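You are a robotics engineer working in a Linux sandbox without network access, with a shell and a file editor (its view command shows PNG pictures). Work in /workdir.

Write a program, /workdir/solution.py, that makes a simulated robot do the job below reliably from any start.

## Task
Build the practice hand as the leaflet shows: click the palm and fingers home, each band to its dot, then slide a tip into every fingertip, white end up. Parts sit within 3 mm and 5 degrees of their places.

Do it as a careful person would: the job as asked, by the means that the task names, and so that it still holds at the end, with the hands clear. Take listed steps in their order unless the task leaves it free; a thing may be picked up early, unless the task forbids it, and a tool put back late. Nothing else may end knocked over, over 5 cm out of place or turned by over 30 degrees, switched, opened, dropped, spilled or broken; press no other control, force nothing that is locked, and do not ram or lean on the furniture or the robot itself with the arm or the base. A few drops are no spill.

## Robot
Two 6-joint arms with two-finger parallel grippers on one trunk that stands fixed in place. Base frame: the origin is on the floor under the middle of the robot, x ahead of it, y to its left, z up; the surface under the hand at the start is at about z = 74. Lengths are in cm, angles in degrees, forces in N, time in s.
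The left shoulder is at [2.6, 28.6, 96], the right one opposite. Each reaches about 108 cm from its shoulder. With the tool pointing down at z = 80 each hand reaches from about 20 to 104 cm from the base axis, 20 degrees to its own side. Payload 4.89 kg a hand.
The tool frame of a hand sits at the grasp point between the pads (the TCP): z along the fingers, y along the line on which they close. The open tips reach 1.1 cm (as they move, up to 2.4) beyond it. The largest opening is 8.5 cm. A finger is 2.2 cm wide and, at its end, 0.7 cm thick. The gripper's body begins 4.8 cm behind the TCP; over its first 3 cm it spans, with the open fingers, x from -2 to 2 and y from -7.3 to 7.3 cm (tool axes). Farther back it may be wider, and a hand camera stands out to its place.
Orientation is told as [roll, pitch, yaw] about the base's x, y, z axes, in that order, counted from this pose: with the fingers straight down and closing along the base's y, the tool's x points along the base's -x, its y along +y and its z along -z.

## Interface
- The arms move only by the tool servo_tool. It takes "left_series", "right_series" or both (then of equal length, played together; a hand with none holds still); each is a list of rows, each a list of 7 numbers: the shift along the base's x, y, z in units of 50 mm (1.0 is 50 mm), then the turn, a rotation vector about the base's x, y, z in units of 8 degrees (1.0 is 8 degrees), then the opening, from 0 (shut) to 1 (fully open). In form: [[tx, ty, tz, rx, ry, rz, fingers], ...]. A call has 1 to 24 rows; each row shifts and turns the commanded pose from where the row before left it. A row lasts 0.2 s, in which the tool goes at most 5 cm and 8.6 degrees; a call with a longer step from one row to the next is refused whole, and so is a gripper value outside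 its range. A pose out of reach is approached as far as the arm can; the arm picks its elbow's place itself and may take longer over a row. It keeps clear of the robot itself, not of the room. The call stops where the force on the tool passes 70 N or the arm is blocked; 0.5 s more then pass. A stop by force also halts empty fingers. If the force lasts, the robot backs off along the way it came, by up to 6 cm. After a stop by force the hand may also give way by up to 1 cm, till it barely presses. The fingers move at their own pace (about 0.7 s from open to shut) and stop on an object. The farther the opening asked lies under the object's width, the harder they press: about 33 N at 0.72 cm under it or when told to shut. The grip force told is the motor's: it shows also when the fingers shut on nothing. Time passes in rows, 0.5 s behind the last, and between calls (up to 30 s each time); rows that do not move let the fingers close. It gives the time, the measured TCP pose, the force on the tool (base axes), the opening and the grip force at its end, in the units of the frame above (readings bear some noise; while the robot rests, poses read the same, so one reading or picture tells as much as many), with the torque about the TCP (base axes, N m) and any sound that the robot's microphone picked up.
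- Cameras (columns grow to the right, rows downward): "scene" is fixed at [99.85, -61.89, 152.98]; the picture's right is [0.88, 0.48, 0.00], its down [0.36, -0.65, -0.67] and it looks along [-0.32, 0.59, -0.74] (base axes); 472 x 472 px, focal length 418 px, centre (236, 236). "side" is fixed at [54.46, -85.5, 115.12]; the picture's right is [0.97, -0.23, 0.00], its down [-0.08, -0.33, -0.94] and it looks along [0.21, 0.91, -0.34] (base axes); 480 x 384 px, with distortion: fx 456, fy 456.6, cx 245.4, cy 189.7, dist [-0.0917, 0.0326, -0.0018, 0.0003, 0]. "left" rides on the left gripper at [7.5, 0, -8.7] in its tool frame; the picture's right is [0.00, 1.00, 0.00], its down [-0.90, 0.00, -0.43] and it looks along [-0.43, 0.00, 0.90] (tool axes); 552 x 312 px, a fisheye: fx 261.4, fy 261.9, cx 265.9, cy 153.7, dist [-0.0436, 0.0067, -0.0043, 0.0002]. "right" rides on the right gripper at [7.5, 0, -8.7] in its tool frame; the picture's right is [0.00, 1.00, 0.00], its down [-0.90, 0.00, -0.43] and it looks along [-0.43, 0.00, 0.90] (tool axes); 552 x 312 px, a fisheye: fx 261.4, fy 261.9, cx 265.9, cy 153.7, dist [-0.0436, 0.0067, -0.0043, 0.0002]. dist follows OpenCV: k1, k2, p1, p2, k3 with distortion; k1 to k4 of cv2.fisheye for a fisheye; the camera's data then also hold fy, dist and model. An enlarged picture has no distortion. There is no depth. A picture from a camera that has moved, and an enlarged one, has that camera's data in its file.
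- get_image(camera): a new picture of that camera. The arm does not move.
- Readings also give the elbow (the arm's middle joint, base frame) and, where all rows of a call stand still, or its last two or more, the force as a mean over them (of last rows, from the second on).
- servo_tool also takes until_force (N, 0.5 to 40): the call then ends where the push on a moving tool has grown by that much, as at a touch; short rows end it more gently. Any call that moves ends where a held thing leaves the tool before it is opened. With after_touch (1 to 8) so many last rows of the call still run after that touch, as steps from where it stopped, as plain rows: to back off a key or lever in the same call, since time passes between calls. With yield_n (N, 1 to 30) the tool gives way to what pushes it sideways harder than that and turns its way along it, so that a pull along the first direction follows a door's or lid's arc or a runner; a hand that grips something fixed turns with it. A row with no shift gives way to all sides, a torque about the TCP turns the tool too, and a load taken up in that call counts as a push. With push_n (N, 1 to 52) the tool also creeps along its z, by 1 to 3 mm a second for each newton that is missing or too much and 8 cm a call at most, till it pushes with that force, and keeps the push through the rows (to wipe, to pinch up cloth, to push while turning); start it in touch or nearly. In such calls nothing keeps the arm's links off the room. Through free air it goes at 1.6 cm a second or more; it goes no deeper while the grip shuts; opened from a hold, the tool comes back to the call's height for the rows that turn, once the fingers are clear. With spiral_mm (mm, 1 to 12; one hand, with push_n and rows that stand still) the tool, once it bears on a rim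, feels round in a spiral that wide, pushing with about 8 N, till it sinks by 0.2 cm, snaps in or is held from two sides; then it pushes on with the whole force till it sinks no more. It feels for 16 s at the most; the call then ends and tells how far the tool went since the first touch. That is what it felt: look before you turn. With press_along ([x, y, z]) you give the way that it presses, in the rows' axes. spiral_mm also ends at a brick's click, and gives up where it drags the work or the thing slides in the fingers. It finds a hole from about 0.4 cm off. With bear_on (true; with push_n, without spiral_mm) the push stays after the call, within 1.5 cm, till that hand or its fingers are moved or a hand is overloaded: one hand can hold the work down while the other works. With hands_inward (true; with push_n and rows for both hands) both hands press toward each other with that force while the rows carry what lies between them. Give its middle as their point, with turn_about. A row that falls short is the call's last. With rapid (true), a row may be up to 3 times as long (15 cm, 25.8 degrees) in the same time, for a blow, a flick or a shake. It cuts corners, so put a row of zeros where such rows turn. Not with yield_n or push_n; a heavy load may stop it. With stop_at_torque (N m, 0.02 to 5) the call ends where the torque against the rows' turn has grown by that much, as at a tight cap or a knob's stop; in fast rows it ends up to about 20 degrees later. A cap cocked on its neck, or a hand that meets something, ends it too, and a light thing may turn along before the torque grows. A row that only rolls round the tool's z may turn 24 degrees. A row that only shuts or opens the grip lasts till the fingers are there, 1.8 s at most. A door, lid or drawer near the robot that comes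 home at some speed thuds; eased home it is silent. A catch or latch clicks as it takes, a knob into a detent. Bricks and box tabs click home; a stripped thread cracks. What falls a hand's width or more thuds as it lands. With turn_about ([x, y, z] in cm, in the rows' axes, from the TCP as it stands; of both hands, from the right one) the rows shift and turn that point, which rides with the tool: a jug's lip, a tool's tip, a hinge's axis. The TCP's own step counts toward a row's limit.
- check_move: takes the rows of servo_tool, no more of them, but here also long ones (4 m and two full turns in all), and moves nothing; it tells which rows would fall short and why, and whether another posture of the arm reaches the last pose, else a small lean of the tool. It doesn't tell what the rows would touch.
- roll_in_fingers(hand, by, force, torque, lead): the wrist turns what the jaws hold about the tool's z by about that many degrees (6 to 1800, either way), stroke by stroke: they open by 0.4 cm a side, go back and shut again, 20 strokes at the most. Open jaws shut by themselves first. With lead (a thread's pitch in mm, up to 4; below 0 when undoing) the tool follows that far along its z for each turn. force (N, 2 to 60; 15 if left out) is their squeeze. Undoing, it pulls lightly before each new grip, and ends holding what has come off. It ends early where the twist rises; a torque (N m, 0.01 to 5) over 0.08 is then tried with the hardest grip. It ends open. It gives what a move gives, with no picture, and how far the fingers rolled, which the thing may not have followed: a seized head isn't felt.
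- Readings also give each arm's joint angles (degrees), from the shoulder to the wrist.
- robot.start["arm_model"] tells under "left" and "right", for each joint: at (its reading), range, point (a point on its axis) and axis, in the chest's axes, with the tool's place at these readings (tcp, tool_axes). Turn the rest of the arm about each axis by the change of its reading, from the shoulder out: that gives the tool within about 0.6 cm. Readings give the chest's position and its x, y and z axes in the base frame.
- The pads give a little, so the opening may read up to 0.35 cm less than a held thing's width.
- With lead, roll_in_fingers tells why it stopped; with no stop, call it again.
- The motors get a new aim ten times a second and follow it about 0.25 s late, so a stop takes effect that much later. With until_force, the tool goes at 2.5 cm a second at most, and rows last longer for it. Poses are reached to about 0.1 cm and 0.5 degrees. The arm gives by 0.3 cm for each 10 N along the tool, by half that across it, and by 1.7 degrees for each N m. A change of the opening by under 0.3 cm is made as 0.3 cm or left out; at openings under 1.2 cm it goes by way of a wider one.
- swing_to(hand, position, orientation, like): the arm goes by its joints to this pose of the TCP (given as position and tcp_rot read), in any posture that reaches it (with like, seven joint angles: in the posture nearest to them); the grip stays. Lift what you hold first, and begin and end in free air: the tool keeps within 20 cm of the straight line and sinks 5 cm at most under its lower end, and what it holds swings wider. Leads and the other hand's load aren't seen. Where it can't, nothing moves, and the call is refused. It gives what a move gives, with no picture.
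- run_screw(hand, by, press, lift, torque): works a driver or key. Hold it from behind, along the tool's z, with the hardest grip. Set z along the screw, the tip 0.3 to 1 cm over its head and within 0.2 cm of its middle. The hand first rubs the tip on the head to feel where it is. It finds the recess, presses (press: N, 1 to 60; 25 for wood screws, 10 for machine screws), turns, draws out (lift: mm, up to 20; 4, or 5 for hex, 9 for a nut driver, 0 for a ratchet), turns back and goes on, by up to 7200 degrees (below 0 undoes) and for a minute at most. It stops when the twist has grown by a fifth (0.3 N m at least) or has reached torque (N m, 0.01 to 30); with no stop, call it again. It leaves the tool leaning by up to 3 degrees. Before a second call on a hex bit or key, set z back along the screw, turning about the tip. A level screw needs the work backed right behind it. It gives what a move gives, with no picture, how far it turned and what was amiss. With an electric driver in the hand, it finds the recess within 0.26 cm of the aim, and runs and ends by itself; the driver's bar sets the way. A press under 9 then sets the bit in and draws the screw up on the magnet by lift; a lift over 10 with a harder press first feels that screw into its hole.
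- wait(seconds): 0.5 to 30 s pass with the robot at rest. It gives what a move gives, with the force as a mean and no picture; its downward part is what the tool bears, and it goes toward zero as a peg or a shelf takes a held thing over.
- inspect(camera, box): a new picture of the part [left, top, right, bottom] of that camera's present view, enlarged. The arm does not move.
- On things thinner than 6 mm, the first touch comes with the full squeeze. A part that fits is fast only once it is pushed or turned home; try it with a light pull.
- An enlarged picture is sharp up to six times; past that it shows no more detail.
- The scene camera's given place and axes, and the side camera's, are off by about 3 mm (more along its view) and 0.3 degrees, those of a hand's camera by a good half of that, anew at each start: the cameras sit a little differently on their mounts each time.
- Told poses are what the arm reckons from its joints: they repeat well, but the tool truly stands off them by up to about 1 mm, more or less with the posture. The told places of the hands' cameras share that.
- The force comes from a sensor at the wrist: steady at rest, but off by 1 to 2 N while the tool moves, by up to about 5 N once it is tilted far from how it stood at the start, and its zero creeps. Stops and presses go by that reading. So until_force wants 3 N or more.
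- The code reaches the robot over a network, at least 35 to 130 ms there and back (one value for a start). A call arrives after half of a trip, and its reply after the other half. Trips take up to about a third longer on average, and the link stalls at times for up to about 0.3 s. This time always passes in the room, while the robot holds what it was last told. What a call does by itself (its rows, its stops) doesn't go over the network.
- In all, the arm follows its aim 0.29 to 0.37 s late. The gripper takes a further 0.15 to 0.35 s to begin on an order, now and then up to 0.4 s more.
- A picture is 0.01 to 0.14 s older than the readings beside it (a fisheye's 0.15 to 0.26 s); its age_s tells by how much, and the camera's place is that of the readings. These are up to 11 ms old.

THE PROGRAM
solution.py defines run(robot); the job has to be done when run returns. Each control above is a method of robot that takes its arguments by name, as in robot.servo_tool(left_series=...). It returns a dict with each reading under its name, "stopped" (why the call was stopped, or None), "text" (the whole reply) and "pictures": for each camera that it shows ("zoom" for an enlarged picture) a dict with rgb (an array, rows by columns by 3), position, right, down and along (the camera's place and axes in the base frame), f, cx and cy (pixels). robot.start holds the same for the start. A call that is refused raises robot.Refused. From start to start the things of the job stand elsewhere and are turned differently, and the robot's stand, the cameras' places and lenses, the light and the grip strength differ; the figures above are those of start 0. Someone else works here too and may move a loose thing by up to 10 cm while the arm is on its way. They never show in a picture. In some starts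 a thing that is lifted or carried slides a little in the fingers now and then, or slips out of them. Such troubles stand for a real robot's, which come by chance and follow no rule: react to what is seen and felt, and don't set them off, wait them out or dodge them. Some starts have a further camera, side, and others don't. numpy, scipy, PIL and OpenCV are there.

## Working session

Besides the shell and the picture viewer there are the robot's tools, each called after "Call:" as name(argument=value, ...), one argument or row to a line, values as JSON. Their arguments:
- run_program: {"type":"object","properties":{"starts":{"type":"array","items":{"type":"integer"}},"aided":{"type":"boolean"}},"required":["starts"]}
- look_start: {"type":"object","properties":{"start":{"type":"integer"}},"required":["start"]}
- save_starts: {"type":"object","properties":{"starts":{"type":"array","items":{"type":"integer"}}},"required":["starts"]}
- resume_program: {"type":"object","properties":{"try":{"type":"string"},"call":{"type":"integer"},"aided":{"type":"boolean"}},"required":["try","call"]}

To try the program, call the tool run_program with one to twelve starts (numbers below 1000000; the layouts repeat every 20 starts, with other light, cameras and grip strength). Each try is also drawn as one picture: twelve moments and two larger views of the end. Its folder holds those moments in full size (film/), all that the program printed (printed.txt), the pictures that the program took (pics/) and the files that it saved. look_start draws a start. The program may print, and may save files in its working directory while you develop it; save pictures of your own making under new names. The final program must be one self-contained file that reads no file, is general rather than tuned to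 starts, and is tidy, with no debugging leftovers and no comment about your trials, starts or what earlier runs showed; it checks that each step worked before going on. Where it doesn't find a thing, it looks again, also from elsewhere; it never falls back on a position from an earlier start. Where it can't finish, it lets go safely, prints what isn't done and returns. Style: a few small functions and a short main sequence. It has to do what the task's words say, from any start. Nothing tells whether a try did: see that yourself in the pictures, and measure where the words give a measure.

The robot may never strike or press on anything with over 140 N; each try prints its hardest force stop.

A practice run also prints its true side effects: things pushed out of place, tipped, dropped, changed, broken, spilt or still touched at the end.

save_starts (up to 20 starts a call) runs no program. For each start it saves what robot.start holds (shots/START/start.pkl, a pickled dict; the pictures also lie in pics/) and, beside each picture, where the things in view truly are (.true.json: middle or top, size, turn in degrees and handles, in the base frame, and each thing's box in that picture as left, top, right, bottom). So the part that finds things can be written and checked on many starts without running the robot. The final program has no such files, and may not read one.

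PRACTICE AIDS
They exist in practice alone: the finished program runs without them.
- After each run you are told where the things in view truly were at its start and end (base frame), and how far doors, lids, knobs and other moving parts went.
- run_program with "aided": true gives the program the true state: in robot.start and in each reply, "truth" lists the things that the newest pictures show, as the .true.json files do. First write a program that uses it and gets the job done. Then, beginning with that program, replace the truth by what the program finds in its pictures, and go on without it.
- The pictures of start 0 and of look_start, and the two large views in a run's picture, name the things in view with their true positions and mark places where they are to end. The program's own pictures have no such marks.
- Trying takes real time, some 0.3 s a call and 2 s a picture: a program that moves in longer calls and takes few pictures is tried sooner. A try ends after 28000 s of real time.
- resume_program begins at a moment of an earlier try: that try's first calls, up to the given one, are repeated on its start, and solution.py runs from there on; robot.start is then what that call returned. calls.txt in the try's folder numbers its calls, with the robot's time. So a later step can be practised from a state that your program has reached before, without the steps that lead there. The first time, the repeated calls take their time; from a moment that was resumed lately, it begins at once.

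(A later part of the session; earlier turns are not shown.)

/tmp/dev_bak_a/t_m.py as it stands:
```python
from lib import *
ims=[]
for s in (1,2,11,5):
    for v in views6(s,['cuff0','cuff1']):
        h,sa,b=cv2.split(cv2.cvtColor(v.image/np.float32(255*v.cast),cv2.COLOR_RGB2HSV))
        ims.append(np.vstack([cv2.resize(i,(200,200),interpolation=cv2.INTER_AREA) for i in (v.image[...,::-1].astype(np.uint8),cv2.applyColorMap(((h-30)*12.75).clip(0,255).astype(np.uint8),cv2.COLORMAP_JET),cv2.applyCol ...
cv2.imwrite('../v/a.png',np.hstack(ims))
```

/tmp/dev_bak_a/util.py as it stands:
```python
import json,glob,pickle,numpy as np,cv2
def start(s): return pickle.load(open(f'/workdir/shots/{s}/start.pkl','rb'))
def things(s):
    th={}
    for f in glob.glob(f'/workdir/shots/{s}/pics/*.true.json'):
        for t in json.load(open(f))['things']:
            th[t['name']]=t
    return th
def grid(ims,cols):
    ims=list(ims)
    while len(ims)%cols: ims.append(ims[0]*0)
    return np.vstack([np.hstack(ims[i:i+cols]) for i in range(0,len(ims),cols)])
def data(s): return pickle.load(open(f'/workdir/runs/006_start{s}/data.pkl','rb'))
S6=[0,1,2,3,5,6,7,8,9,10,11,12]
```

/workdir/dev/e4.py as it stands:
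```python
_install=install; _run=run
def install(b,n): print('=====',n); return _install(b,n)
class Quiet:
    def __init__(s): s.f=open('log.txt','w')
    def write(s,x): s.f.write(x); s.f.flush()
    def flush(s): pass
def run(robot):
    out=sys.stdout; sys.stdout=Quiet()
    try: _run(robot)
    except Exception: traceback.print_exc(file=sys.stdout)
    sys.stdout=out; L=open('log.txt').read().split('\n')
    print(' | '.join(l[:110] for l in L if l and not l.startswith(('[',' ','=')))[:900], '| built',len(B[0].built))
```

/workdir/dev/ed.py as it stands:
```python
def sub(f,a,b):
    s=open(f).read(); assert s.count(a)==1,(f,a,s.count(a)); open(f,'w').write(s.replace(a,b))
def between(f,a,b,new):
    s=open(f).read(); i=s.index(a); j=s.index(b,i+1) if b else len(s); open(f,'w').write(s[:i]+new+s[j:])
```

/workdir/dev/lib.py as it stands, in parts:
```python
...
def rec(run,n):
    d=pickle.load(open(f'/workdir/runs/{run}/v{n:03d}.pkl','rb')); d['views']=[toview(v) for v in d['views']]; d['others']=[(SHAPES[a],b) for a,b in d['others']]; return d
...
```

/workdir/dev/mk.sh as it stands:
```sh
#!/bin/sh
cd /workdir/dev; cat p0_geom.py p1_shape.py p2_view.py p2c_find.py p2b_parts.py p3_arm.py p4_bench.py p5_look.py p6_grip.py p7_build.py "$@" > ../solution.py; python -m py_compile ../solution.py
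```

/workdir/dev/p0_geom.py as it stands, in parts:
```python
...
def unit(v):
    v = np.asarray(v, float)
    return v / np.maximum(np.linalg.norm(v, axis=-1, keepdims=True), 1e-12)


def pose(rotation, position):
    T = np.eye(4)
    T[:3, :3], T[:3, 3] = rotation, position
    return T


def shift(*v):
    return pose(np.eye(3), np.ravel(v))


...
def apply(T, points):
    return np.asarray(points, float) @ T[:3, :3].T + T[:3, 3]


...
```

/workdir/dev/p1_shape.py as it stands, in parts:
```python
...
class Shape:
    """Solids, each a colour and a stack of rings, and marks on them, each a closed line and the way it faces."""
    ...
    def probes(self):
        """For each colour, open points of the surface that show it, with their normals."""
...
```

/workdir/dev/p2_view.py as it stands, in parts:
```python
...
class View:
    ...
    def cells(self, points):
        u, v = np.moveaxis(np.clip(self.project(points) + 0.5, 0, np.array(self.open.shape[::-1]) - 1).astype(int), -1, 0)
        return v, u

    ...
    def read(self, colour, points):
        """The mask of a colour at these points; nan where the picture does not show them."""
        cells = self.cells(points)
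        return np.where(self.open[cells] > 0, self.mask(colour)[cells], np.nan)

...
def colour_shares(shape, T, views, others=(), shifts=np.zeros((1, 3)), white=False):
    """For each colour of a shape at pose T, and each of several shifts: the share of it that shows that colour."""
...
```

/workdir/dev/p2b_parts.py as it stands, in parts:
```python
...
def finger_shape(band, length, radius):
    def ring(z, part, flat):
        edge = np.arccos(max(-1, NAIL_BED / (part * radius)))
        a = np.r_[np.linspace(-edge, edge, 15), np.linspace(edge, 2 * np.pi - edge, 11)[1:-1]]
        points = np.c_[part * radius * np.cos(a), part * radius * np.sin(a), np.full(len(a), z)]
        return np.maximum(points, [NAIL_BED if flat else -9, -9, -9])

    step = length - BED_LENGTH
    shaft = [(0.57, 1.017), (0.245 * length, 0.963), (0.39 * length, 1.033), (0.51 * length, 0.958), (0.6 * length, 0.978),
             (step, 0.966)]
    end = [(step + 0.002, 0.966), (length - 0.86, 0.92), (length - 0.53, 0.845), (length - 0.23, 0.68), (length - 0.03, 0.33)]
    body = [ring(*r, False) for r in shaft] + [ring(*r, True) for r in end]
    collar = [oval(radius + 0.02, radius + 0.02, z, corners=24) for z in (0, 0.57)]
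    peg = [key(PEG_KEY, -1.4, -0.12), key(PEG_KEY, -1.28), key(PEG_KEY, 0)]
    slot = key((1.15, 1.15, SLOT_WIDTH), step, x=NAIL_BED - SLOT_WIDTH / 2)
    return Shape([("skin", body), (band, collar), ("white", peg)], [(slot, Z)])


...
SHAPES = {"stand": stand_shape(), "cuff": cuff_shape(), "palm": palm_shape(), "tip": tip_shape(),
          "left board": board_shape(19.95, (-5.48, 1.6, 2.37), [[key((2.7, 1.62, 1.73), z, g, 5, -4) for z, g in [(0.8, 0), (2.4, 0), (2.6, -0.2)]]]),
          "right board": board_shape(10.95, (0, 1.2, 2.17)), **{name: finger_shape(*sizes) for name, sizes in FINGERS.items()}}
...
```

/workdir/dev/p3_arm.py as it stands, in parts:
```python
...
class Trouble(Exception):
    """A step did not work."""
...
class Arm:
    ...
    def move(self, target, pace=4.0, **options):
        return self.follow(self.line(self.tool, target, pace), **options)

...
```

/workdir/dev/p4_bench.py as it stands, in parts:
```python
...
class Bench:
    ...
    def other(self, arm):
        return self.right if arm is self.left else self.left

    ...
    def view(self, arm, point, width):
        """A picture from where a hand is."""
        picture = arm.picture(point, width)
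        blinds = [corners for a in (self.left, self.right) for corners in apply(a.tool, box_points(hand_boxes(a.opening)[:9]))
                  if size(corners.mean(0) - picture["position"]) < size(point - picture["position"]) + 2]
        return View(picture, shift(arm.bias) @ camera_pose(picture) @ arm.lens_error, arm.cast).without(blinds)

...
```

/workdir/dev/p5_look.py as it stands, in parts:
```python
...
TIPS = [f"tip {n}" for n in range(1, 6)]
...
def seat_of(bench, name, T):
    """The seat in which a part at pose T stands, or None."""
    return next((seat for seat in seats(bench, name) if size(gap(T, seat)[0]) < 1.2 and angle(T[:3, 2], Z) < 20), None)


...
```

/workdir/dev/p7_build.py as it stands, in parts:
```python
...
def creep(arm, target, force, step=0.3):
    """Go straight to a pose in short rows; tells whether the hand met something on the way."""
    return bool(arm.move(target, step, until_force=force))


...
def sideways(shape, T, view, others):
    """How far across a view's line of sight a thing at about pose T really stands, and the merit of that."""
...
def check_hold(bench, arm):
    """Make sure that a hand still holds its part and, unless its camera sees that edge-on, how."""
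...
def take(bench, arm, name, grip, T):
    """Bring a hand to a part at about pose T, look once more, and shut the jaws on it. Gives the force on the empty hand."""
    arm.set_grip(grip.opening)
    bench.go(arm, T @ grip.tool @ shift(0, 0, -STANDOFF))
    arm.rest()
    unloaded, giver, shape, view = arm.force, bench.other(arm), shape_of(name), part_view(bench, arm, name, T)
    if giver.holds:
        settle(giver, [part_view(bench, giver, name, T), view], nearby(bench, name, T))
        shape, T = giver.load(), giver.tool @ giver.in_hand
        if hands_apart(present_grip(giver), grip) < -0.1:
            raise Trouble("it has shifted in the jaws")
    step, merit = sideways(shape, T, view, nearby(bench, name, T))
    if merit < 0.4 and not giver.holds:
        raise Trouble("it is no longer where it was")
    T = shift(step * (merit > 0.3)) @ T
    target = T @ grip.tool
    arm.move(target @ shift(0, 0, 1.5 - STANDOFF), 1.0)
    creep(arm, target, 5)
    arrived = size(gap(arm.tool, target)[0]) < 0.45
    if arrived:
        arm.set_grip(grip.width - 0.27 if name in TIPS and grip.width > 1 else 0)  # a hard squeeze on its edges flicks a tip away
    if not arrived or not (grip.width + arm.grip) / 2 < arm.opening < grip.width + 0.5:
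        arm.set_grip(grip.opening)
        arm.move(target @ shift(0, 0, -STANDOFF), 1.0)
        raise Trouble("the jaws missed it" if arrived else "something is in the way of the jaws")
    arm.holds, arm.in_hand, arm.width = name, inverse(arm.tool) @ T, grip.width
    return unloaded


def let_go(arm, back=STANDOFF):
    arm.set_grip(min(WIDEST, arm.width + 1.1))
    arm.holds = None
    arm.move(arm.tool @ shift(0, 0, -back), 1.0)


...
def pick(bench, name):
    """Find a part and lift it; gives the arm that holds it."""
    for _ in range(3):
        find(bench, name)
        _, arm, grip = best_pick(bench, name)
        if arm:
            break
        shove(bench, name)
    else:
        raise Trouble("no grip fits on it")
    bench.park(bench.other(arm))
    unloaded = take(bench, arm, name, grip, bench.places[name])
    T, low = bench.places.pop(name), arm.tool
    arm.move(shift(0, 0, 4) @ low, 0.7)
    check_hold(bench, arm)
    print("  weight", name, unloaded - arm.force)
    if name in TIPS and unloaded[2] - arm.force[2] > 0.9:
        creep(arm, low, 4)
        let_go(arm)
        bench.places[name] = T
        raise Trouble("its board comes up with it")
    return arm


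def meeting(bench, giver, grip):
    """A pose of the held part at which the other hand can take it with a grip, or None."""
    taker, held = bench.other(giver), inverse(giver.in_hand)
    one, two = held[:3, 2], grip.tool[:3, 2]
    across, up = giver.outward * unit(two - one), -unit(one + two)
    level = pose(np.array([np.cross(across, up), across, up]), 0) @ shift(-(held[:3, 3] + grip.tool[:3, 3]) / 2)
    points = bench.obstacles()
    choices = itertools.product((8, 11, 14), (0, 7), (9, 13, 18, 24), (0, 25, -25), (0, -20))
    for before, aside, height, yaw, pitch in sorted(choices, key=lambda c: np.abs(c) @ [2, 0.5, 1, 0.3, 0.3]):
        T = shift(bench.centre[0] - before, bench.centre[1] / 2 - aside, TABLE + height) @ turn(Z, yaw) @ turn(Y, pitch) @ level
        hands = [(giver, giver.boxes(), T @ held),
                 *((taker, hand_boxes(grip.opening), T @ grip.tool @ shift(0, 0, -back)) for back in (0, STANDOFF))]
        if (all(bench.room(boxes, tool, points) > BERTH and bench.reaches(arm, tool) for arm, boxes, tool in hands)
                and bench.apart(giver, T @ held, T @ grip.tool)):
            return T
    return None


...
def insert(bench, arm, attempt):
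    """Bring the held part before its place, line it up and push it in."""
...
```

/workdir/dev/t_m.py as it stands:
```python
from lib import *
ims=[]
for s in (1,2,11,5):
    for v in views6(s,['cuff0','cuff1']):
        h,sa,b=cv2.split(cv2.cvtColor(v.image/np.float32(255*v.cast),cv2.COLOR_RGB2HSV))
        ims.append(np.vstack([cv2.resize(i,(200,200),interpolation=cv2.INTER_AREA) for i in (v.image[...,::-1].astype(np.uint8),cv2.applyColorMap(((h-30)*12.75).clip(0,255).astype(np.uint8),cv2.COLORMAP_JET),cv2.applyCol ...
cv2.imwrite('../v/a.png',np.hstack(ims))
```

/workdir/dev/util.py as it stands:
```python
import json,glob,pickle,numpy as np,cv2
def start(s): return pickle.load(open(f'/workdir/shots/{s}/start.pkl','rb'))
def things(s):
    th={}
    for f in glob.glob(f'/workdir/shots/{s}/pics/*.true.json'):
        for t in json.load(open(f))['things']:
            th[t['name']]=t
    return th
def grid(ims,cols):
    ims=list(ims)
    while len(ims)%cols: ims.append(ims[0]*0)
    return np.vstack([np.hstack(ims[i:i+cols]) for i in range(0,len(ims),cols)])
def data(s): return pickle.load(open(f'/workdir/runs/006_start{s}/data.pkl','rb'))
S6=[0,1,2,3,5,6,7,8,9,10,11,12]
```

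View /workdir/v/a.jpg

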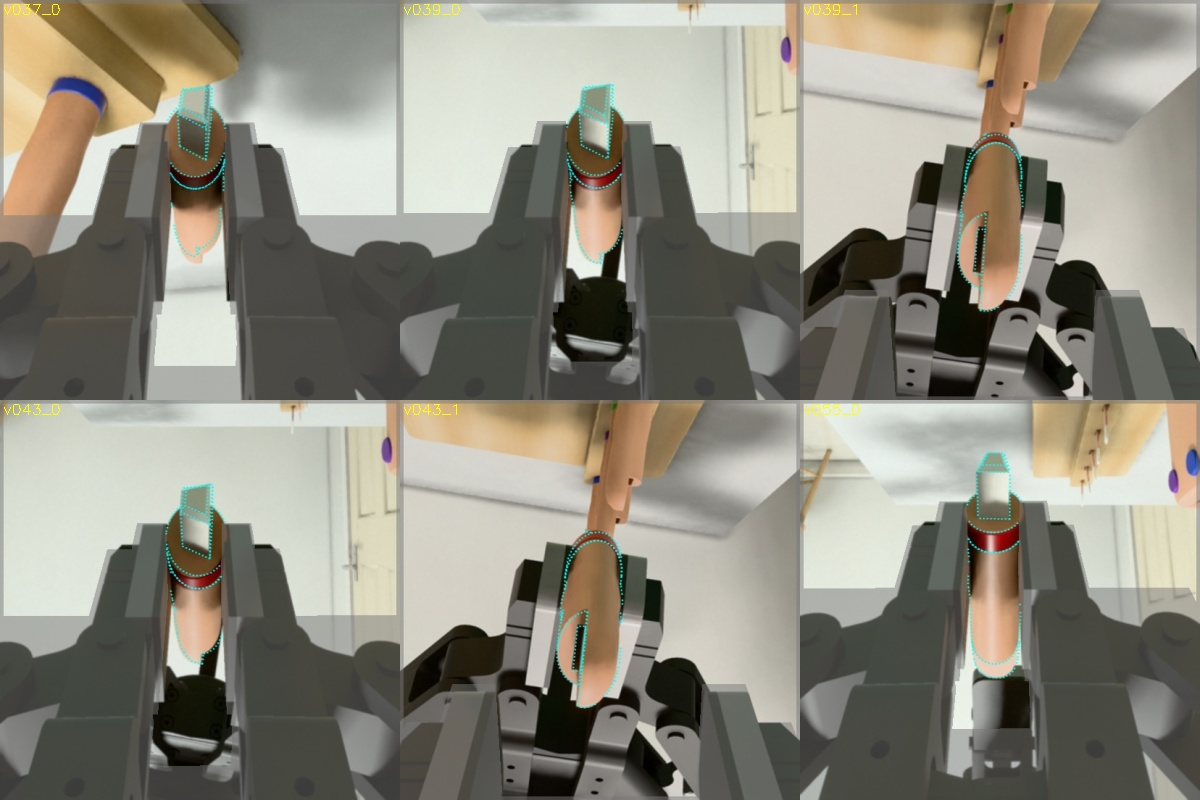

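```bash
cd /workdir/dev; cat p2_view.py; cat lib.py | head -60
```

```text
# ---------------------------------------------------------------- pictures

COLOURS = {  # hue from, to; saturation from, to; brightness from, to
    "skin": (15, 30, 0.2, 0.85, 0.12, 2), "wood": (31, 52, 0.15, 0.66, 0.15, 2), "gold": (33, 52, 0.6, 1, 0.15, 2),
    "pink": (-20, 15, 0.18, 0.65, 0.2, 2), "white": (-30, 330, 0, 0.22, 0.3, 2), "black": (-30, 330, 0, 1, 0, 0.22),
    "red": (-15, 10, 0.62, 1, 0.12, 2), "yellow": (42, 66, 0.6, 1, 0.2, 2), "green": (85, 140, 0.45, 1, 0.08, 2),
    "blue": (205, 245, 0.45, 1, 0.1, 2), "purple": (258, 305, 0.4, 1, 0.1, 2),
}


def camera_pose(picture):
    axes = np.array([picture["right"], picture["down"], picture["along"]]).T
    return pose(Rotation.from_matrix(axes).as_matrix(), picture["position"])


def fisheye_pixels(lens, points):
    """Where points, given in the camera's frame, show in its plain picture."""
    off = np.maximum(np.hypot(points[:, 0], points[:, 1]), 1e-9)
    t = np.arctan2(off, points[:, 2])
    bent = t * (1 + sum(k * t ** (2 * i + 2) for i, k in enumerate(lens["dist"])))
    return points[:, :2] * (bent / off)[:, None] * [lens["f"], lens["fy"]] + [lens["cx"], lens["cy"]]


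def colour_cast(rgb):
    """The tint of the grey that fills most of a picture beside the green mat."""
    pixels = rgb[::4, ::4].reshape(-1, 3).astype(float)
    tint = np.log(pixels[(pixels.min(1) > 50) & (pixels.max(1) < 250)])
    tint -= tint.mean(1, keepdims=True)
    cast = np.zeros(3)
    for limit in (0.25, 0.12, 0.06, 0.04):
        near = (np.ptp(tint - cast, axis=1) < limit) & (tint[:, 1] < 0.06)
        if near.sum() > 200:
            cast = np.median(tint[near], 0)
    return np.exp(cast)


class View:
    """An enlarged picture with the pose of its camera."""

    def __init__(self, picture, camera, cast):
        self.pose = camera
        self.focal, self.centre = picture["f"], np.array([picture["cx"], picture["cy"]]) - 0.5
        self.image = cv2.GaussianBlur(picture["rgb"].astype(np.float32), (0, 0), 0.8)
        self.cast, self.masks = cast, {}
        self.open = np.pad(np.ones(np.array(self.image.shape[:2]) - 10, np.uint8), 5)

    def without(self, bodies):
        """This view with what some convex bodies, each given by its corners, cover left out."""
        view = copy.copy(self)
        view.open = self.open.copy()
        for corners in bodies:
            if apply(inverse(self.pose), corners)[:, 2].min() > 0.5:
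                cv2.fillConvexPoly(view.open, cv2.convexHull(self.project(corners).astype(np.int32)), 0)
        return view

    def project(self, points):
        q = apply(inverse(self.pose), points)
        return q[..., :2] / np.maximum(q[..., 2:], 1e-3) * self.focal + self.centre

    def cells(self, points):
        u, v = np.moveaxis(np.clip(self.project(points) + 0.5, 0, np.array(self.open.shape[::-1]) - 1).astype(int), -1, 0)
        return v, u

    def shows(self, points):
        return self.open[self.cells(points)] > 0

    def mask(self, *colours):
        """How far each pixel has one of these colours, from 0 to 1."""
        if colours not in self.masks:
            hue, saturation, brightness = cv2.split(cv2.cvtColor(self.image / np.float32(255 * self.cast), cv2.COLOR_RGB2HSV))
            hue = (hue + 30) % 360 - 30 - 3.5 * (self.image[..., 0] > 250)
            inside = [(h0 <= hue) & (hue <= h1) & (s0 <= saturation) & (saturation <= s1) & (b0 <= brightness) & (brightness <= b1)
                      for h0, h1, s0, s1, b0, b1 in map(COLOURS.get, colours)]
            self.masks[colours] = cv2.GaussianBlur(np.any(inside, 0).astype(np.float32), (0, 0), 1.0)
        return self.masks[colours]

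    def read(self, colour, points):
        """The mask of a colour at these points; nan where the picture does not show them."""
        cells = self.cells(points)
        return np.where(self.open[cells] > 0, self.mask(colour)[cells], np.nan)

    def nearness(self, colour, points):
        """How near to a colour the points show: 1 on it, 0 from a centimetre off."""
        pixels = cv2.distanceTransform(np.uint8(self.mask(colour) * self.open < 0.4), cv2.DIST_L2, 3)[self.cells(points)]
        return np.maximum(1 - pixels / self.focal * np.linalg.norm(points - self.pose[:3, 3], axis=1), 0) * self.shows(points)


def visible(points, camera, others):
    """Which of the points no other thing (shape, pose) hides from a camera."""
    seen = np.ones(len(points), bool)
    for shape, T in others:
        seen[seen] = ~shape.hides(apply(inverse(T), camera[:3, 3]), apply(inverse(T), points[seen]), 0.05)
    return seen


def colour_shares(shape, T, views, others=(), shifts=np.zeros((1, 3)), white=False):
    """For each colour of a shape at pose T, and each of several shifts: the share of it that shows that colour."""
    shares = []
    for colour in shape.faces if white else shape.colours:
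        points, normals = apply(T, shape.probes[colour][0]), shape.probes[colour][1] @ T[:3, :3].T
        hits = count = np.zeros(len(shifts))
        for view in views:
            facing = points[normals @ unit(view.pose[:3, 3] - points.mean(0) - shifts.mean(0)) > 0.3]
            values = view.read(colour, facing[visible(facing, view.pose, others)] + shifts[:, None])
            hits, count = hits + np.nansum(values, 1), count + np.where(np.isnan(values), 0.2, 1).sum(1)
        shares.append((hits + 1) / (count + 2))
    return np.array(shares)


def colour_match(*arguments, **options):
    return np.exp(np.log(colour_shares(*arguments, **options)).mean(0))


def outline(shape, T, view, others, rim_only):
    """Points on the edges of a shape that a view should show, with the edges' directions in the picture."""
    eye, edges = apply(inverse(T), view.pose[:3, 3]), shape.edges
    one, two = (edges[:, 2:] * unit(eye - edges[:, :1])).sum(2).T
    edges, marked = (a[(one * two < 0) | (shape.sharp & (np.maximum(one, two) > 0.15) & (not rim_only))]
                     for a in (edges, shape.marked))
    line = np.diff(view.project(apply(T, edges[:, :2])), axis=1)[:, 0]
    length = np.minimum(np.linalg.norm(line, axis=1), 2000)
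    ends = np.cumsum(length)
    places = np.arange(2, ends[-1], max(5, ends[-1] / 500))
    k = np.searchsorted(ends, places)
    local = edges[k, 1] + ((ends[k] - places) / length[k])[:, None] * (edges[k, 0] - edges[k, 1])
    points = apply(T, local)
    seen = view.shows(points) & ~shape.hides(eye, local, np.where(marked[k], 0.25, 0.1))
    seen[seen] = visible(points[seen], view.pose, others)
    return points[seen], unit(line[k][seen])


def edge_match(shape, T, view, others, shifts):
    """For each of several shifts of a shape at pose T: how well its outline lies on edges in a view."""
    points, tangents = outline(shape, T, view, others, False)
    if not len(points):
        return np.zeros(len(shifts))
    across = tangents @ [[0, 1], [-1, 0]] * max(1.5, 0.07 * view.focal / size(points[0] - view.pose[:3, 3]))
    pixels = view.project(points + shifts[:, None])
    one, two = (cv2.remap(view.image, (pixels + side).astype(np.float32), None, cv2.INTER_LINEAR) for side in (across, -across))
    contrast = np.where(view.shows(points + shifts[:, None]), np.minimum(np.linalg.norm(one - two, axis=2) / 25, 1), 0.3)
    return (contrast.sum(1) + 6) / (len(points) + 20)


def nearest_edges(image, pixels, tangents, reach):
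    """How far the nearest strong edge lies across each tangent, in pixels, and how clear it is."""
    step = max(1.0, reach / 10)
    across = np.arange(-int(reach / step) - 2, int(reach / step) + 3) * step
    normals, profile = tangents @ [[0, 1], [-1, 0]], 0
    for along in (-2, 0, 2):
        grid = ((pixels + along * tangents)[:, None] + across[:, None] * normals[:, None]).astype(np.float32)
        profile = profile + np.atleast_3d(cv2.remap(image, grid, None, cv2.INTER_LINEAR, borderMode=cv2.BORDER_REPLICATE)) / 3
    slope = np.linalg.norm(profile[:, 2:] - profile[:, :-2], axis=2)
    before, here, after, across = slope[:, :-2], slope[:, 1:-1], slope[:, 2:], across[2:-2]
    clear = np.where((here >= before) & (here > after) & (here > 4), np.minimum(here / 25, 1), 0)
    best = np.arange(len(pixels)), (np.sqrt(clear) * np.exp(-1.5 * (across / reach) ** 2)).argmax(1)
    between = 0.5 * (before - after)[best] / np.minimum((before - 2 * here + after)[best], -1e-6)
    return normals, across[best[1]] + step * np.clip(between, -0.5, 0.5), clear[best]


def fit(shape, T, views, reaches, spread=(1.0, 10.0), others=(), by_colour=False, calibrate=False):
    """Move a shape from pose T until its edges lie on those in the views; gives the pose and the share that do.

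    reaches: how far to look for edges in each round (cm). spread: how far it may have to move and turn, in its own axes.
    by_colour: go by the outline of its colours. calibrate: also correct the camera's pose in all views alike.
    Each picture may also slide a little by itself, since the arm's readings are not exact.
    """
    mount = [0.12, 0.12, 0.35, 0.12, 0.12, 0.12] if calibrate else [1e-6] * 6
    sigma = np.r_[np.repeat(spread, 6 // len(spread)), mount, [0.025] * 2 * len(views)]
    moved, share = np.zeros(len(sigma)), 0.0
    for reach in reaches:
        rows = []
        for i, view in enumerate(views):
            points, tangents = outline(shape, T, view, others, by_colour)
            if len(points):
                q, own = apply(inverse(view.pose), points), slice(12 + 2 * i, 14 + 2 * i)
                scale = view.focal / q[:, 2].mean()
                pixels, span = view.project(points) + scale * moved[own], max(2.5, reach * scale)
                image = 40 * view.mask(*shape.colours) if by_colour else view.image
                normals, off, clear = nearest_edges(image, pixels, tangents, span)
                local = np.c_[normals * view.focal, -(normals * (pixels - view.centre)).sum(1)] / q[:, 2:]
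                pull, lever = local @ view.pose[:3, :3].T @ T[:3, :3], apply(inverse(T), points) - shape.middle
                J = np.zeros((len(q), len(sigma)))
                J[:, :12] = np.c_[pull, np.radians(np.cross(lever, pull)), -local, -np.radians(np.cross(q, local))]
                J[:, own] = scale * normals
                rows.append((J * 4 / span, off * 4 / span, clear))
        if not rows:
            return T, 0.0
        (J, off, clear), change = map(np.concatenate, zip(*rows)), np.zeros(len(sigma))
        for _ in range(8):
            weight = clear / (1 + (off - J @ change) ** 2) / 6
            change = np.linalg.solve(J.T @ (J * weight[:, None]) + np.diag(sigma ** -2), J.T @ (weight * off) - moved / sigma ** 2)
        moved += change
        T = T @ nudge(shift(shape.middle), change[:3], change[3:6]) @ shift(-shape.middle)
        for view in views if calibrate else ():
            view.pose = view.pose @ nudge(np.eye(4), change[6:9], change[9:12])
        share = float(np.sum(np.sqrt(clear) / (1 + ((off - J @ change) / 2) ** 4)) / max(len(off), 30))
    return T, share
"""everything in final form, for offline work"""
for f in ('p0_geom','p1_shape','p2_view','p2c_find','p2b_parts','p3_arm','p4_bench','p5_look','p6_grip','p7_build'): exec(open(f'/workdir/dev/{f}.py').read())
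import pickle,time
from util import *
np.set_printoptions(precision=3, suppress=True, linewidth=160)
def draw(items, v, scale=1.0, label=''):
    im = cv2.resize(v.image[..., ::-1].clip(0,255).astype(np.uint8),None,fx=scale,fy=scale,interpolation=cv2.INTER_CUBIC if scale>1 else cv2.INTER_AREA)
    for shape,T in items:
        for p in v.project(outline(shape, T, v, (), False)[0]): cv2.circle(im, tuple(np.round(((p+.5)*scale-.5) * 16).astype(int)), 9, (255, 255, 0), -1, cv2.LINE_AA, 4)
    cv2.putText(im,label,(3,14),0,0.5,(0,255,255),1)
    return im
def rpy(T): return Rotation.from_matrix(T[:3,:3]).as_euler('xyz',degrees=True)
def views6(s,names,side='L'):
    e,cast,_=pickle.load(open('/workdir/dev/cal6.pkl','rb'))[s][side]; d=data(s)[0]
    return [View(d[n],camera_pose(d[n])@e,cast) for n in names if n in d]
S9=[4,13,14,15,16,17,18,19]
def toview(d):
    v=View.__new__(View); v.__dict__.update(d); v.image=v.image.astype(np.float32); v.masks={}; return v
def load9(s):
    L,P=pickle.load(open(f'/workdir/runs/009_start{s}/views.pkl','rb')); return [[toview(d) for d in vs] for vs in L],P
class FakeRobot:
    def __init__(s,n): s.start=start(n)
def rec(run,n):
    d=pickle.load(open(f'/workdir/runs/{run}/v{n:03d}.pkl','rb')); d['views']=[toview(v) for v in d['views']]; d['others']=[(SHAPES[a],b) for a,b in d['others']]; return d
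def state(run,n):
    d=pickle.load(open(f'/workdir/runs/{run}/state{n:03d}.pkl','rb')); b=Bench(FakeRobot(0)); b.places,b.built=d['places'],d['built']
    for a in (b.left,b.right): a.__dict__.update(d['arms'][a.side])
    return b
def topview(b,name,extra=(),span=14,px=500):
    """top view round a part: obstacles coloured by height"""
    c=apply(b.places[name],shape_of(name).middle); im=np.full((px,px,3),255,np.uint8); k=px/2/span
    def uv(p): return np.c_[px/2-(p[:,1]-c[1])*k,px/2-(p[:,0]-c[0])*k].round().astype(int)
    P=b.obstacles(but=[name]); P=P[np.argsort(P[:,2])]
    for p,z in zip(uv(P),P[:,2]): g=int(max(0,225-(z-74)*35)); cv2.circle(im,tuple(p),2,(g,g,g),-1)
    for p in uv(apply(b.places[name],shape_of(name).skin)): cv2.circle(im,tuple(p),1,(0,0,255),-1)
    for pts,col in extra:
        for p in uv(pts): cv2.circle(im,tuple(p),1,col,-1)
    return im
def picviews(run,idx,arm):
    import glob,json
    fs=sorted(glob.glob(f'/workdir/runs/{run}/pics/*_zoom.png'),key=lambda f:int(f.split('/')[-1].split('_')[0])); out=[]
    for i in idx:
        p=json.load(open(fs[i][:-3]+'json')); p['rgb']=cv2.imread(fs[i])[...,::-1]; out.append(View(p,shift(arm.bias)@camera_pose(p)@arm.lens_error,arm.cast))
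    return out
def idviews(run,ids,arm):
    import json
    out=[]
    for i in ids:
        f=f'/workdir/runs/{run}/pics/{i:03d}_zoom.'; p=json.load(open(f+'json')); p['rgb']=cv2.imread(f+'png')[...,::-1]; out.append(View(p,shift(arm.bias)@camera_pose(p)@arm.lens_error,arm.cast))
    return out
```

```bash
cd /workdir/dev; cat > /tmp/t.py <<'EOF'
exec(open('/workdir/dev/lib.py').read())
import glob,re,copy
for n in (37,39,43,55):
    d=rec('032_start111',n); s=copy.copy(SHAPES[d['name']]); 
    s=SHAPES[d['name']]
    print(n,d['merit'],s.colours,colour_shares(s,d['T'],d['views'],d['others']).T)
    v=d['views'][0]; P=apply(d['T'],s.probes['red'][0]); N=s.probes['red'][1]@d['T'][:3,:3].T
    f=P[N@unit(v.pose[:3,3]-P.mean(0))>.3]; c=v.cells(f); hsv=cv2.cvtColor(v.image/np.float32(255*v.cast),cv2.COLOR_RGB2HSV)[c]; print(len(f),hsv[:8].round(2).tolist())
# distribution of merits by stage in the batch
import collections
M=collections.defaultdict(list)
for f in glob.glob('/workdir/runs/032*/log.txt'):
    part=''
    for l in open(f):
        if l.startswith('====='): part=l.split()[1]; part='finger' if part in('index','middle','ring','little') else part
        m=re.match(r'\[\d+\] (\S+) merit (\S+)',l)
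        if m: M[part,m[1].split('/')[-2:][0]+'/'+m[1].split('/')[-1]].append(float(m[2]))
for k,v in sorted(M.items()): print(k,len(v),np.sort(v)[:4],round(np.median(v),2))
EOF
python /tmp/t.py
```

```text
Traceback (most recent call last):
  File "/tmp/t.py", line 1, in <module>
    exec(open('/workdir/dev/lib.py').read())
    ~~~~^^^^^^^^^^^^^^^^^^^^^^^^^^^^^^^^^^^^
  File "<string>", line 4, in <module>
ModuleNotFoundError: No module named 'util'
```

```bash
cd /workdir/dev; PYTHONPATH=. python /tmp/t.py
```

```text
Traceback (most recent call last):
  File "/tmp/t.py", line 1, in <module>
    exec(open('/workdir/dev/lib.py').read())
    ~~~~^^^^^^^^^^^^^^^^^^^^^^^^^^^^^^^^^^^^
  File "<string>", line 2, in <module>
  File "<string>", line 6, in <module>
ModuleNotFoundError: No module named 'cv2'
```

```bash
cd /workdir/dev; echo $PYTHONPATH; cp /tmp/t.py t_m.py; python t_m.py
```

```text
37 0.35073066006855086 ['skin', 'red'] [[0.847 0.189]]
32 [[29.270000457763672, 0.5600000023841858, 0.12999999523162842], [22.6299991607666, 0.800000011920929, 0.23999999463558197], [10.140000343322754, 0.6200000047683716, 0.23000000417232513], [2.200000047683716, 1.0, 0.20999999344348907], [39.18000030517578, 0.5099999904632568, 0.15000000596046448], [25.389999389648438, 0.5099999904632568, 0.5600000023841858], [279.6300048828125, 0.009999999776482582, 0.8799999952316284], [1.5299999713897705, 0.019999999552965164, 0.9100000262260437]]
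39 0.3782673135700604 ['skin', 'red'] [[0.577 0.13 ]]
32 [[88.76000213623047, 0.6000000238418579, 0.10000000149011612], [22.06999969482422, 0.5400000214576721, 0.5099999904632568], [358.6400146484375, 0.33000001311302185, 0.75], [8.170000076293945, 0.8299999833106995, 0.3199999928474426], [94.9800033569336, 0.5400000214576721, 0.10000000149011612], [34.4900016784668, 0.6600000262260437, 0.36000001430511475], [46.7599983215332, 0.019999999552965164, 0.8799999952316284], [29.799999237060547, 0.10000000149011612, 0.7400000095367432]]
43 0.2327068789727266 ['skin', 'red'] [[0.575 0.13 ]]
32 [[84.86000061035156, 0.6299999952316284, 0.10000000149011612], [25.40999984741211, 0.5699999928474426, 0.41999998688697815], [359.17999267578125, 0.3799999952316284, 0.7200000286102295], [8.34000015258789, 0.75, 0.3400000035762787], [22.040000915527344, 0.7200000286102295, 0.2199999988079071], [33.13999938964844, 0.6600000262260437, 0.36000001430511475], [41.68000030517578, 0.029999999329447746, 0.8600000143051147], [27.979999542236328, 0.18000000715255737, 0.6200000047683716]]
55 0.5459698466272845 ['skin', 'red'] [[0.744 0.16 ]]
34 [[75.45999908447266, 0.1599999964237213, 0.28999999165534973], [4.730000019073486, 0.9900000095367432, 0.3400000035762787], [359.7799987792969, 0.5099999904632568, 0.7699999809265137], [0.5699999928474426, 0.7400000095367432, 0.47999998927116394], [23.940000534057617, 0.6299999952316284, 0.17000000178813934], [117.70999908447266, 0.14000000059604645, 0.3499999940395355], [37.36000061035156, 0.05999999865889549, 0.8799999952316284], [203.5399932861328, 0.009999999776482582, 0.9100000262260437]]
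('cuff', 'check_built/check_built') 8 [0.76 0.79 0.8  0.8 ] 0.8
('cuff', 'check_built/sideways') 16 [0.74 0.78 0.79 0.8 ] 0.82
('cuff', 'check_hold/sideways') 8 [0.83 0.86 0.87 0.9 ] 0.9
('cuff', 'measure/settle') 32 [0.83 0.83 0.83 0.83] 0.86
('cuff', 'measure/sideways') 32 [0.69 0.71 0.73 0.76] 0.81
('cuff', 'pick/examine') 21 [0.   0.01 0.02 0.85] 0.9
('cuff', 'recover/follow_stand') 1 [0.77] 0.77
('cuff', 'take/sideways') 9 [0.   0.82 0.87 0.87] 0.87
('finger', 'check_built/check_built') 32 [0.86 0.86 0.86 0.86] 0.89
('finger', 'check_built/sideways') 64 [0.56 0.58 0.62 0.64] 0.69
('finger', 'check_hold/sideways') 32 [0.59 0.68 0.69 0.7 ] 0.77
('finger', 'measure/settle') 128 [0.77 0.78 0.78 0.78] 0.87
('finger', 'measure/sideways') 128 [0.57 0.6  0.62 0.62] 0.71
('finger', 'pick/examine') 32 [0.8  0.8  0.81 0.81] 0.84
('finger', 'take/sideways') 32 [0.79 0.81 0.82 0.82] 0.86
('palm', 'check_built/check_built') 8 [0.67 0.67 0.67 0.68] 0.68
('palm', 'check_built/sideways') 16 [0.76 0.78 0.8  0.8 ] 0.82
('palm', 'check_hold/sideways') 21 [0.5  0.58 0.58 0.6 ] 0.65
('palm', 'measure/settle') 32 [0.38 0.55 0.66 0.7 ] 0.74
('palm', 'measure/sideways') 32 [0.66 0.67 0.67 0.69] 0.79
('palm', 'pick/examine') 9 [0.74 0.75 0.76 0.78] 0.79
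('palm', 'recover/follow_stand') 1 [0.75] 0.75
('palm', 'take/settle') 12 [0.53 0.53 0.55 0.58] 0.62
('palm', 'take/sideways') 15 [0.61 0.65 0.72 0.74] 0.79
('thumb', 'check_built/check_built') 8 [0.77 0.81 0.82 0.82] 0.82
('thumb', 'check_built/sideways') 16 [0.71 0.71 0.72 0.73] 0.74
('thumb', 'check_hold/sideways') 29 [0.35 0.48 0.49 0.51] 0.7
('thumb', 'measure/settle') 34 [0.76 0.78 0.78 0.78] 0.86
('thumb', 'measure/sideways') 34 [0.62 0.65 0.68 0.68] 0.73
('thumb', 'pick/examine') 10 [0.01 0.8  0.82 0.85] 0.86
('thumb', 'recover/follow_stand') 4 [0.69 0.69 0.76 0.77] 0.72
('thumb', 'take/settle') 22 [0.23 0.23 0.25 0.26] 0.61
('thumb', 'take/sideways') 17 [0.39 0.63 0.64 0.76] 0.83
('tip', 'check_built/check_built') 40 [0.6  0.61 0.61 0.61] 0.66
('tip', 'check_built/sideways') 80 [0.64 0.66 0.67 0.69] 0.76
('tip', 'check_hold/sideways') 3 [0.6  0.75 0.86] 0.75
('tip', 'measure/settle') 160 [0.48 0.52 0.53 0.62] 0.78
('tip', 'measure/sideways') 160 [0.28 0.29 0.3  0.31] 0.85
('tip', 'pick/examine') 110 [0. 0. 0. 0.] 0.64
('tip', 'recover/follow_stand') 23 [0.64 0.64 0.66 0.69] 0.71
('tip', 'take/settle') 2 [0.61 0.61] 0.61
('tip', 'take/sideways') 64 [0.43 0.45 0.48 0.48] 0.62
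```

```bash
cd /workdir/dev; cat p0_geom.py p1_shape.py p2c_find.py
```

```text
import collections
import copy
import functools
import itertools

import cv2
import numpy as np
from scipy.spatial import KDTree
from scipy.spatial.transform import Rotation

# ---------------------------------------------------------------- poses (4 x 4, cm)

X, Y, Z = np.eye(3)


def unit(v):
    v = np.asarray(v, float)
    return v / np.maximum(np.linalg.norm(v, axis=-1, keepdims=True), 1e-12)


def pose(rotation, position):
    T = np.eye(4)
    T[:3, :3], T[:3, 3] = rotation, position
    return T


def shift(*v):
    return pose(np.eye(3), np.ravel(v))


def turn(axis, degrees):
    return pose(Rotation.from_rotvec(unit(axis) * np.radians(degrees)).as_matrix(), 0)


def inverse(T):
    return pose(T[:3, :3].T, -T[:3, :3].T @ T[:3, 3])


def apply(T, points):
    return np.asarray(points, float) @ T[:3, :3].T + T[:3, 3]


def gap(A, B):
    """The shift and the turn (a rotation vector in degrees) that lead from pose A to pose B."""
    return B[:3, 3] - A[:3, 3], Rotation.from_matrix(B[:3, :3] @ A[:3, :3].T).as_rotvec(degrees=True)


def nudge(T, step, spin):
    """Pose T shifted, and turned about its own origin, in base axes."""
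    return pose(Rotation.from_rotvec(spin, degrees=True).as_matrix() @ T[:3, :3], T[:3, 3] + step)


def size(v):
    return float(np.linalg.norm(v))


def heading(v):
    return float(np.degrees(np.arctan2(v[1], v[0])))


def angle(a, b):
    return float(np.degrees(np.arccos(np.clip(unit(a) @ unit(b), -1, 1))))


def best_of(scored, count):
    """The items with the highest scores, from pairs (score, item)."""
    return [item for _, item in sorted(scored, key=lambda pair: -pair[0])[:count]]


DOWN = turn(Y, 180)


# ---------------------------------------------------------------- shapes


def oval(rx, ry, z, x=0.0, y=0.0, power=2.0, corners=32):
    a = np.arange(corners) * 2 * np.pi / corners
    c, s = np.cos(a), np.sin(a)
    return np.c_[x + rx * np.sign(c) * abs(c) ** (2 / power), y + ry * np.sign(s) * abs(s) ** (2 / power),
                 np.full(corners, z)]


def slab(rx, ry, z, corner, x=0.0, y=0.0):
    """A rectangle with round corners."""
    quarter = np.repeat(np.arange(4), 4)
    a = np.radians(90 * quarter + np.tile([0, 30, 60, 90], 4))
    hub = np.array([[1, 1], [-1, 1], [-1, -1], [1, -1]])[quarter] * [rx - corner, ry - corner]
    return np.c_[hub + corner * np.c_[np.cos(a), np.sin(a)] + [x, y], np.full(16, z)]


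def key(outline, z, grow=0.0, x=0.0, y=0.0):
    """The trapezoid of a keyed peg or socket; its wide side faces the front (-x)."""
    front, back, depth = outline
    slope = (front - back) / 2 / depth
    wide = front / 2 + grow * (np.hypot(1, slope) + slope)
    narrow = back / 2 + grow * (np.hypot(1, slope) - slope)
    d = depth / 2 + grow
    return np.array([[-d, wide, z], [-d, -wide, z], [d, -narrow, z], [d, narrow, z]]) + [x, y, 0]


def scatter(triangles, count):
    """Points spread evenly over triangles, with the normals there."""
    a, b, c = triangles.transpose(1, 0, 2)
    normals = np.cross(b - a, c - a)
    area = np.cumsum(np.linalg.norm(normals, axis=1))
    steps = np.arange(count) + 0.5
    k = np.searchsorted(area, steps / count * area[-1])
    u, v = np.sqrt(steps * 0.7549 % 1)[:, None], (steps * 0.5698 % 1)[:, None]
    return a[k] + u * (b - a)[k] + u * v * (c - b)[k], unit(normals[k])


class Shape:
    """Solids, each a colour and a stack of rings, and marks on them, each a closed line and the way it faces."""

    def __init__(self, solids, marks=()):
        edges, self.faces = [], {}
        for colour, rings in solids:
            rings = np.array(rings, float)
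            ends = [np.broadcast_to(r.mean(0), r.shape)[None] for r in (rings[0], rings[-1])]
            a = np.concatenate([ends[0], rings, ends[1]])
            b = np.roll(a, -1, 1)
            normals = unit(np.cross(b[1:] - a[:-1], a[1:] - b[:-1]))
            around = np.stack([a[1:-1], b[1:-1], normals[:-1], normals[1:]], 2)
            along = np.stack([a[1:-2], a[2:-1], normals[1:-1], np.roll(normals, 1, 1)[1:-1]], 2)
            edges += [around.reshape(-1, 4, 3), along.reshape(-1, 4, 3)]
            faces = np.r_[np.stack([a[:-1], b[:-1], b[1:]], 2)[1:], np.stack([a[:-1], b[1:], a[1:]], 2)[:-1]]
            self.faces[colour] = np.r_[self.faces.get(colour, np.zeros((0, 3, 3))), faces.reshape(-1, 3, 3)]
        count = sum(map(len, edges))
        for line, facing in marks:
            facing = np.broadcast_to(unit(facing), line.shape)
            edges.append(np.stack([line, np.roll(line, -1, 0), facing, facing], 1))
        self.edges, self.triangles = np.concatenate(edges), np.concatenate(list(self.faces.values()))
        self.marked = np.arange(len(self.edges)) >= count
        self.sharp = self.marked | ((self.edges[:, 2] * self.edges[:, 3]).sum(1) < 0.8)
        self.corners, self.colours = self.edges[:, 0], [colour for colour in self.faces if colour != "white"]
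        self.middle = (self.corners.min(0) + self.corners.max(0)) / 2
        self.radius = np.linalg.norm(self.corners - self.middle, axis=1).max()

    def skin(self):
        """Points all over the surface and along the sharp edges."""
        a, b, c = self.triangles.transpose(1, 0, 2)
        area = np.linalg.norm(np.cross(b - a, c - a), axis=1).sum() / 2
        lines = [np.linspace(p, q, int(size(q - p) / 0.25) + 1, endpoint=False) for p, q in self.edges[self.sharp & ~self.marked, :2]]
        return np.concatenate([scatter(self.triangles, int(area * 6))[0], *lines])

    def probes(self):
        """For each colour, open points of the surface that show it, with their normals."""
        found = {}
        for colour, faces in self.faces.items():
            points, normals = scatter(faces, 90)
            bare = [not self.hides(p + 20 * n, p[None], 0.03)[0] for p, n in zip(points, normals)]
            found[colour] = points[bare], normals[bare]
        return found

    def heart(self):
        """The middle of the part that has the most telling colour."""
        return self.probes[self.colours[-1]][0].mean(0)

    def squashed(self, centre, axis, factor):
        """This shape as a grip leaves it: narrower along an axis."""
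        def squash(points):
            return points - (1 - factor) * ((points - centre) @ axis)[..., None] * axis

        shape = copy.copy(self)
        shape.edges = np.concatenate([squash(self.edges[:, :2]), self.edges[:, 2:]], 1)
        shape.triangles = squash(self.triangles)
        shape.probes = {colour: (squash(points), normals) for colour, (points, normals) in self.probes.items()}
        return shape

    def hides(self, eye, points, slack):
        """Which of the points lie behind this shape by more than their slack, seen from the eye."""
        a, b, c = (self.triangles - eye).transpose(1, 0, 2)
        normal = np.cross(b - a, c - a)
        front = (normal * a).sum(1) < -1e-9
        a, b, c, normal = a[front], b[front], c[front], normal[front]
        rays = unit(points - eye)
        inside = (rays @ np.cross(a, b).T <= 0) & (rays @ np.cross(b, c).T <= 0) & (rays @ np.cross(c, a).T <= 0)
        i, j = np.nonzero(inside)
        depth = (normal[j] * a[j]).sum(1) / np.minimum((normal[j] * rays[i]).sum(1), -1e-12)
        behind = depth < (np.linalg.norm(points - eye, axis=1) - slack)[i]
        return np.isin(np.arange(len(points)), i[behind])


COARSE, FINE = (1.0, 0.7, 0.5, 0.35), (0.25, 0.18, 0.12, 0.08, 0.05)


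def resting(shape, tilt, level):
    """The pose of a shape, tilted so, that rests at a level with its heart over the origin."""
    return shift(*-apply(tilt, shape.heart)[:2], level - apply(tilt, shape.corners)[:, 2].min()) @ tilt


def guesses(shape, rests, views, area, count, yaws=range(0, 360, 12), step=0.5, rise=0.0):
    """The poses, from a grid over an area (x from, to, y from, to), at which the views show a shape's colours best."""
    grid = np.mgrid[area[0]:area[1]:step, area[2]:area[3]:step, 0:rise + 0.1:0.8].reshape(3, -1).T
    found = []
    for rest in rests:
        votes = sum(view.nearness(shape.colours[-1], grid + apply(rest, shape.heart)) for view in views)
        shifts = grid[votes > (0.7 if rise else 0.45) * max(votes.max(), 1)]
        for yaw in yaws if len(shifts) else ():
            scores = colour_match(shape, turn(Z, yaw) @ rest, views, shifts=shifts, white=True)
            found.append((scores.max(), shift(shifts[scores.argmax()]) @ turn(Z, yaw) @ rest))
    chosen = []
    for T in best_of(found, len(found)):
        if len(chosen) < count and all(size(gap(T, other)[0]) > 4 or size(gap(T, other)[1]) > 25 for other in chosen):
            chosen.append(T)
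    return chosen
```

```bash
cd /workdir/dev; cat > /tmp/e.py <<'EOF'
import sys; sys.path.insert(0,'/workdir/dev')
from ed import *
sub('p2b_parts.py','''    return Shape([("skin", body), (band, collar), ("white", peg)], [(slot, Z)])
''','''    shape = Shape([("skin", body), (band, collar), ("white", peg)], [(slot, Z)])
    shape.faces[band] = shape.faces[band][np.ptp(shape.faces[band][..., 2], axis=1) > 0]  # the collar's ends do not have its colour
    return shape
''')
sub('p7_build.py',''' and shut the jaws on it. Gives the force on the empty hand."""''',''' and shut the jaws on it."""''')
sub('p7_build.py','''    unloaded, giver, shape, view = arm.force, bench.other(arm),''','''    giver, shape, view = bench.other(arm),''')
sub('p7_build.py','''    return unloaded
''','')
between('p7_build.py','    unloaded = take(bench','def meeting','''    T = bench.places[name]
    racked = name in TIPS and seat_of(bench, name, T) is not None
    take(bench, arm, name, grip, T)
    del bench.places[name]
    arm.move(shift(0, 0, 4) @ arm.tool, 0.7)
    check_hold(bench, arm)
    if racked and sideways(SHAPES["right board"], bench.places["right board"], bench.view(arm, T[:3, 3], 14), ())[1] < 0.0:
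        creep(arm, shift(0, 0, -4) @ arm.tool, 4)
        let_go(arm)
        raise Trouble("its board comes up with it")
    return arm


''')
EOF
python /tmp/e.py; ./mk.sh dbg.py e4.py; cat t_r.py t_f.py | head -40; grep -n "=====\|DROP\|pick/take right 2" ../runs/027_start87/log.txt | cut -c1-140 | tail -22
```

```text
from lib import *
OUT={}
for s in S9:
    L,P=load9(s); b=Bench(FakeRobot(s)); b.places={k:P[k] for k in ('stand','left board','right board')}; line=''; t=time.time()
    for V,names,side in ((L[0],PARTS[:7],1),(L[1],TIPS,-1)):
        for n in names:
            T,m=search(b,n,V,around(b.centre+[-3,30*side,0],27)); line+=f'{m:.2f} '
            if m>.4: b.places[n]=T
    for n,V in zip(PARTS,L[2:]): b.places[n]=P[n]; line+=' | %.2f'%recognise(shape_of(n),[P[n]],V,nearby(b,n,P[n]),spread=(.3,4),coarse=())[1]
    # false alarms: a tip or a finger sought where there is none
    line+='  false:'+' '.join('%.2f'%search(b,n,V,around(b.centre+[-3,30*side,0],27))[1] for n,V,side in (('tip 1',L[0],1),('index',L[1],-1),('thumb',L[1],-1),('cuff',L[1],-1)))
    print(s,line,round(time.time()-t,1)); OUT[s]=b.places
B=pickle.load(open('board6.pkl','rb')); C=pickle.load(open('cal6.pkl','rb'))
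for s in S6:
    b=Bench(FakeRobot(s)); b.places={'stand':C[s]['L'][2],'left board':B['L'][s],'right board':B['R'][s]}; th=data(s)[1]; line=''
    for n,y in zip(['index','middle','little','ring'],(-10,-5,0,10)): b.places[n]=B['L'][s]@shift(-5.48,y,2.4)
    for n,y in zip(TIPS,range(-10,11,5)): b.places[n]=B['R'][s]@shift(.05,y,1)
    for n,tn in (('palm','practice palm'),('cuff','gold wrist cuff'),('thumb','practice thumb')):
        b.places[n],m=search(b,n,views6(s,[n+str(k) for k in range(3)]),around(np.array(th[tn]['centre'])+[1,-1,0],4)); line+=f'{m:.2f} {size(apply(b.places[n],SHAPES[n].middle)-th[tn]["centre"]):.2f}; '
    print(s,line); OUT[s]=b.places
pickle.dump(OUT,open('places20.pkl','wb'))
from lib import *
for s in S9:
    L,P=load9(s); b=Bench(FakeRobot(s)); b.places=dict(P); line=''; t=time.time()
    for n in ('cuff','tip 1','index','palm'):
        b.places=dict(P); b.places.pop(n,None); r=[]
        for m,V in zip(PARTS,L[2:]):
            if m!=n and not (n=='index' and m=='thumb'): r.append(search(b,n,V,around(P[m][:3,3],5))[1])
        line+=f'{n} '+' '.join('%.2f'%x for x in r)+' | '
    print(s,line,round(time.time()-t,1))
1:===== cuff
21:===== palm
49:===== thumb
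77:===== index
98:===== middle
119:===== ring
125:DROP ring [66. 31. 95.]
134:DROP ring [65. 23. 84.]
171:===== little
177:DROP little [67.  5. 96.]
189:  t1085 pick/take right 2 {} went [ 0.   -0.01  0.01] at [65.37  2.07 76.94] F [0.7 0.8 1.3] open 1.15 35.6 
213:===== tip 4
217:  t1218 pick/take right 2 {} went [0. 0. 0.] at [ 63.73 -28.62  80.16] F [1.5 1.  0.9] open 0.19 29.7 
232:===== tip 2
236:  t1290 pick/take right 2 {} went [0.01 0.   0.  ] at [ 64.08 -24.24  80.18] F [1.4 0.7 0.4] open 0.19 29.3 
251:===== tip 1
256:  t1356 pick/take right 2 {} went [0.01 0.   0.01] at [ 63.74 -19.25  80.06] F [1.5 0.7 1.4] open 0.19 30.1 
257:DROP tip 1 [ 67.  12. 100.]
264:  t1425 pick/take right 2 {} went [0.01 0.   0.  ] at [ 64.02 -14.11  80.36] F [1.5 0.6 1.1] open 0.19 29.3 
279:===== tip 3
285:  t1490 pick/take right 2 {} went [-0.01  0.    0.  ] at [63.41 -9.21 79.92] F [0.2 1.1 0.9] open 0.19 29.4 
300:===== tip 5
```

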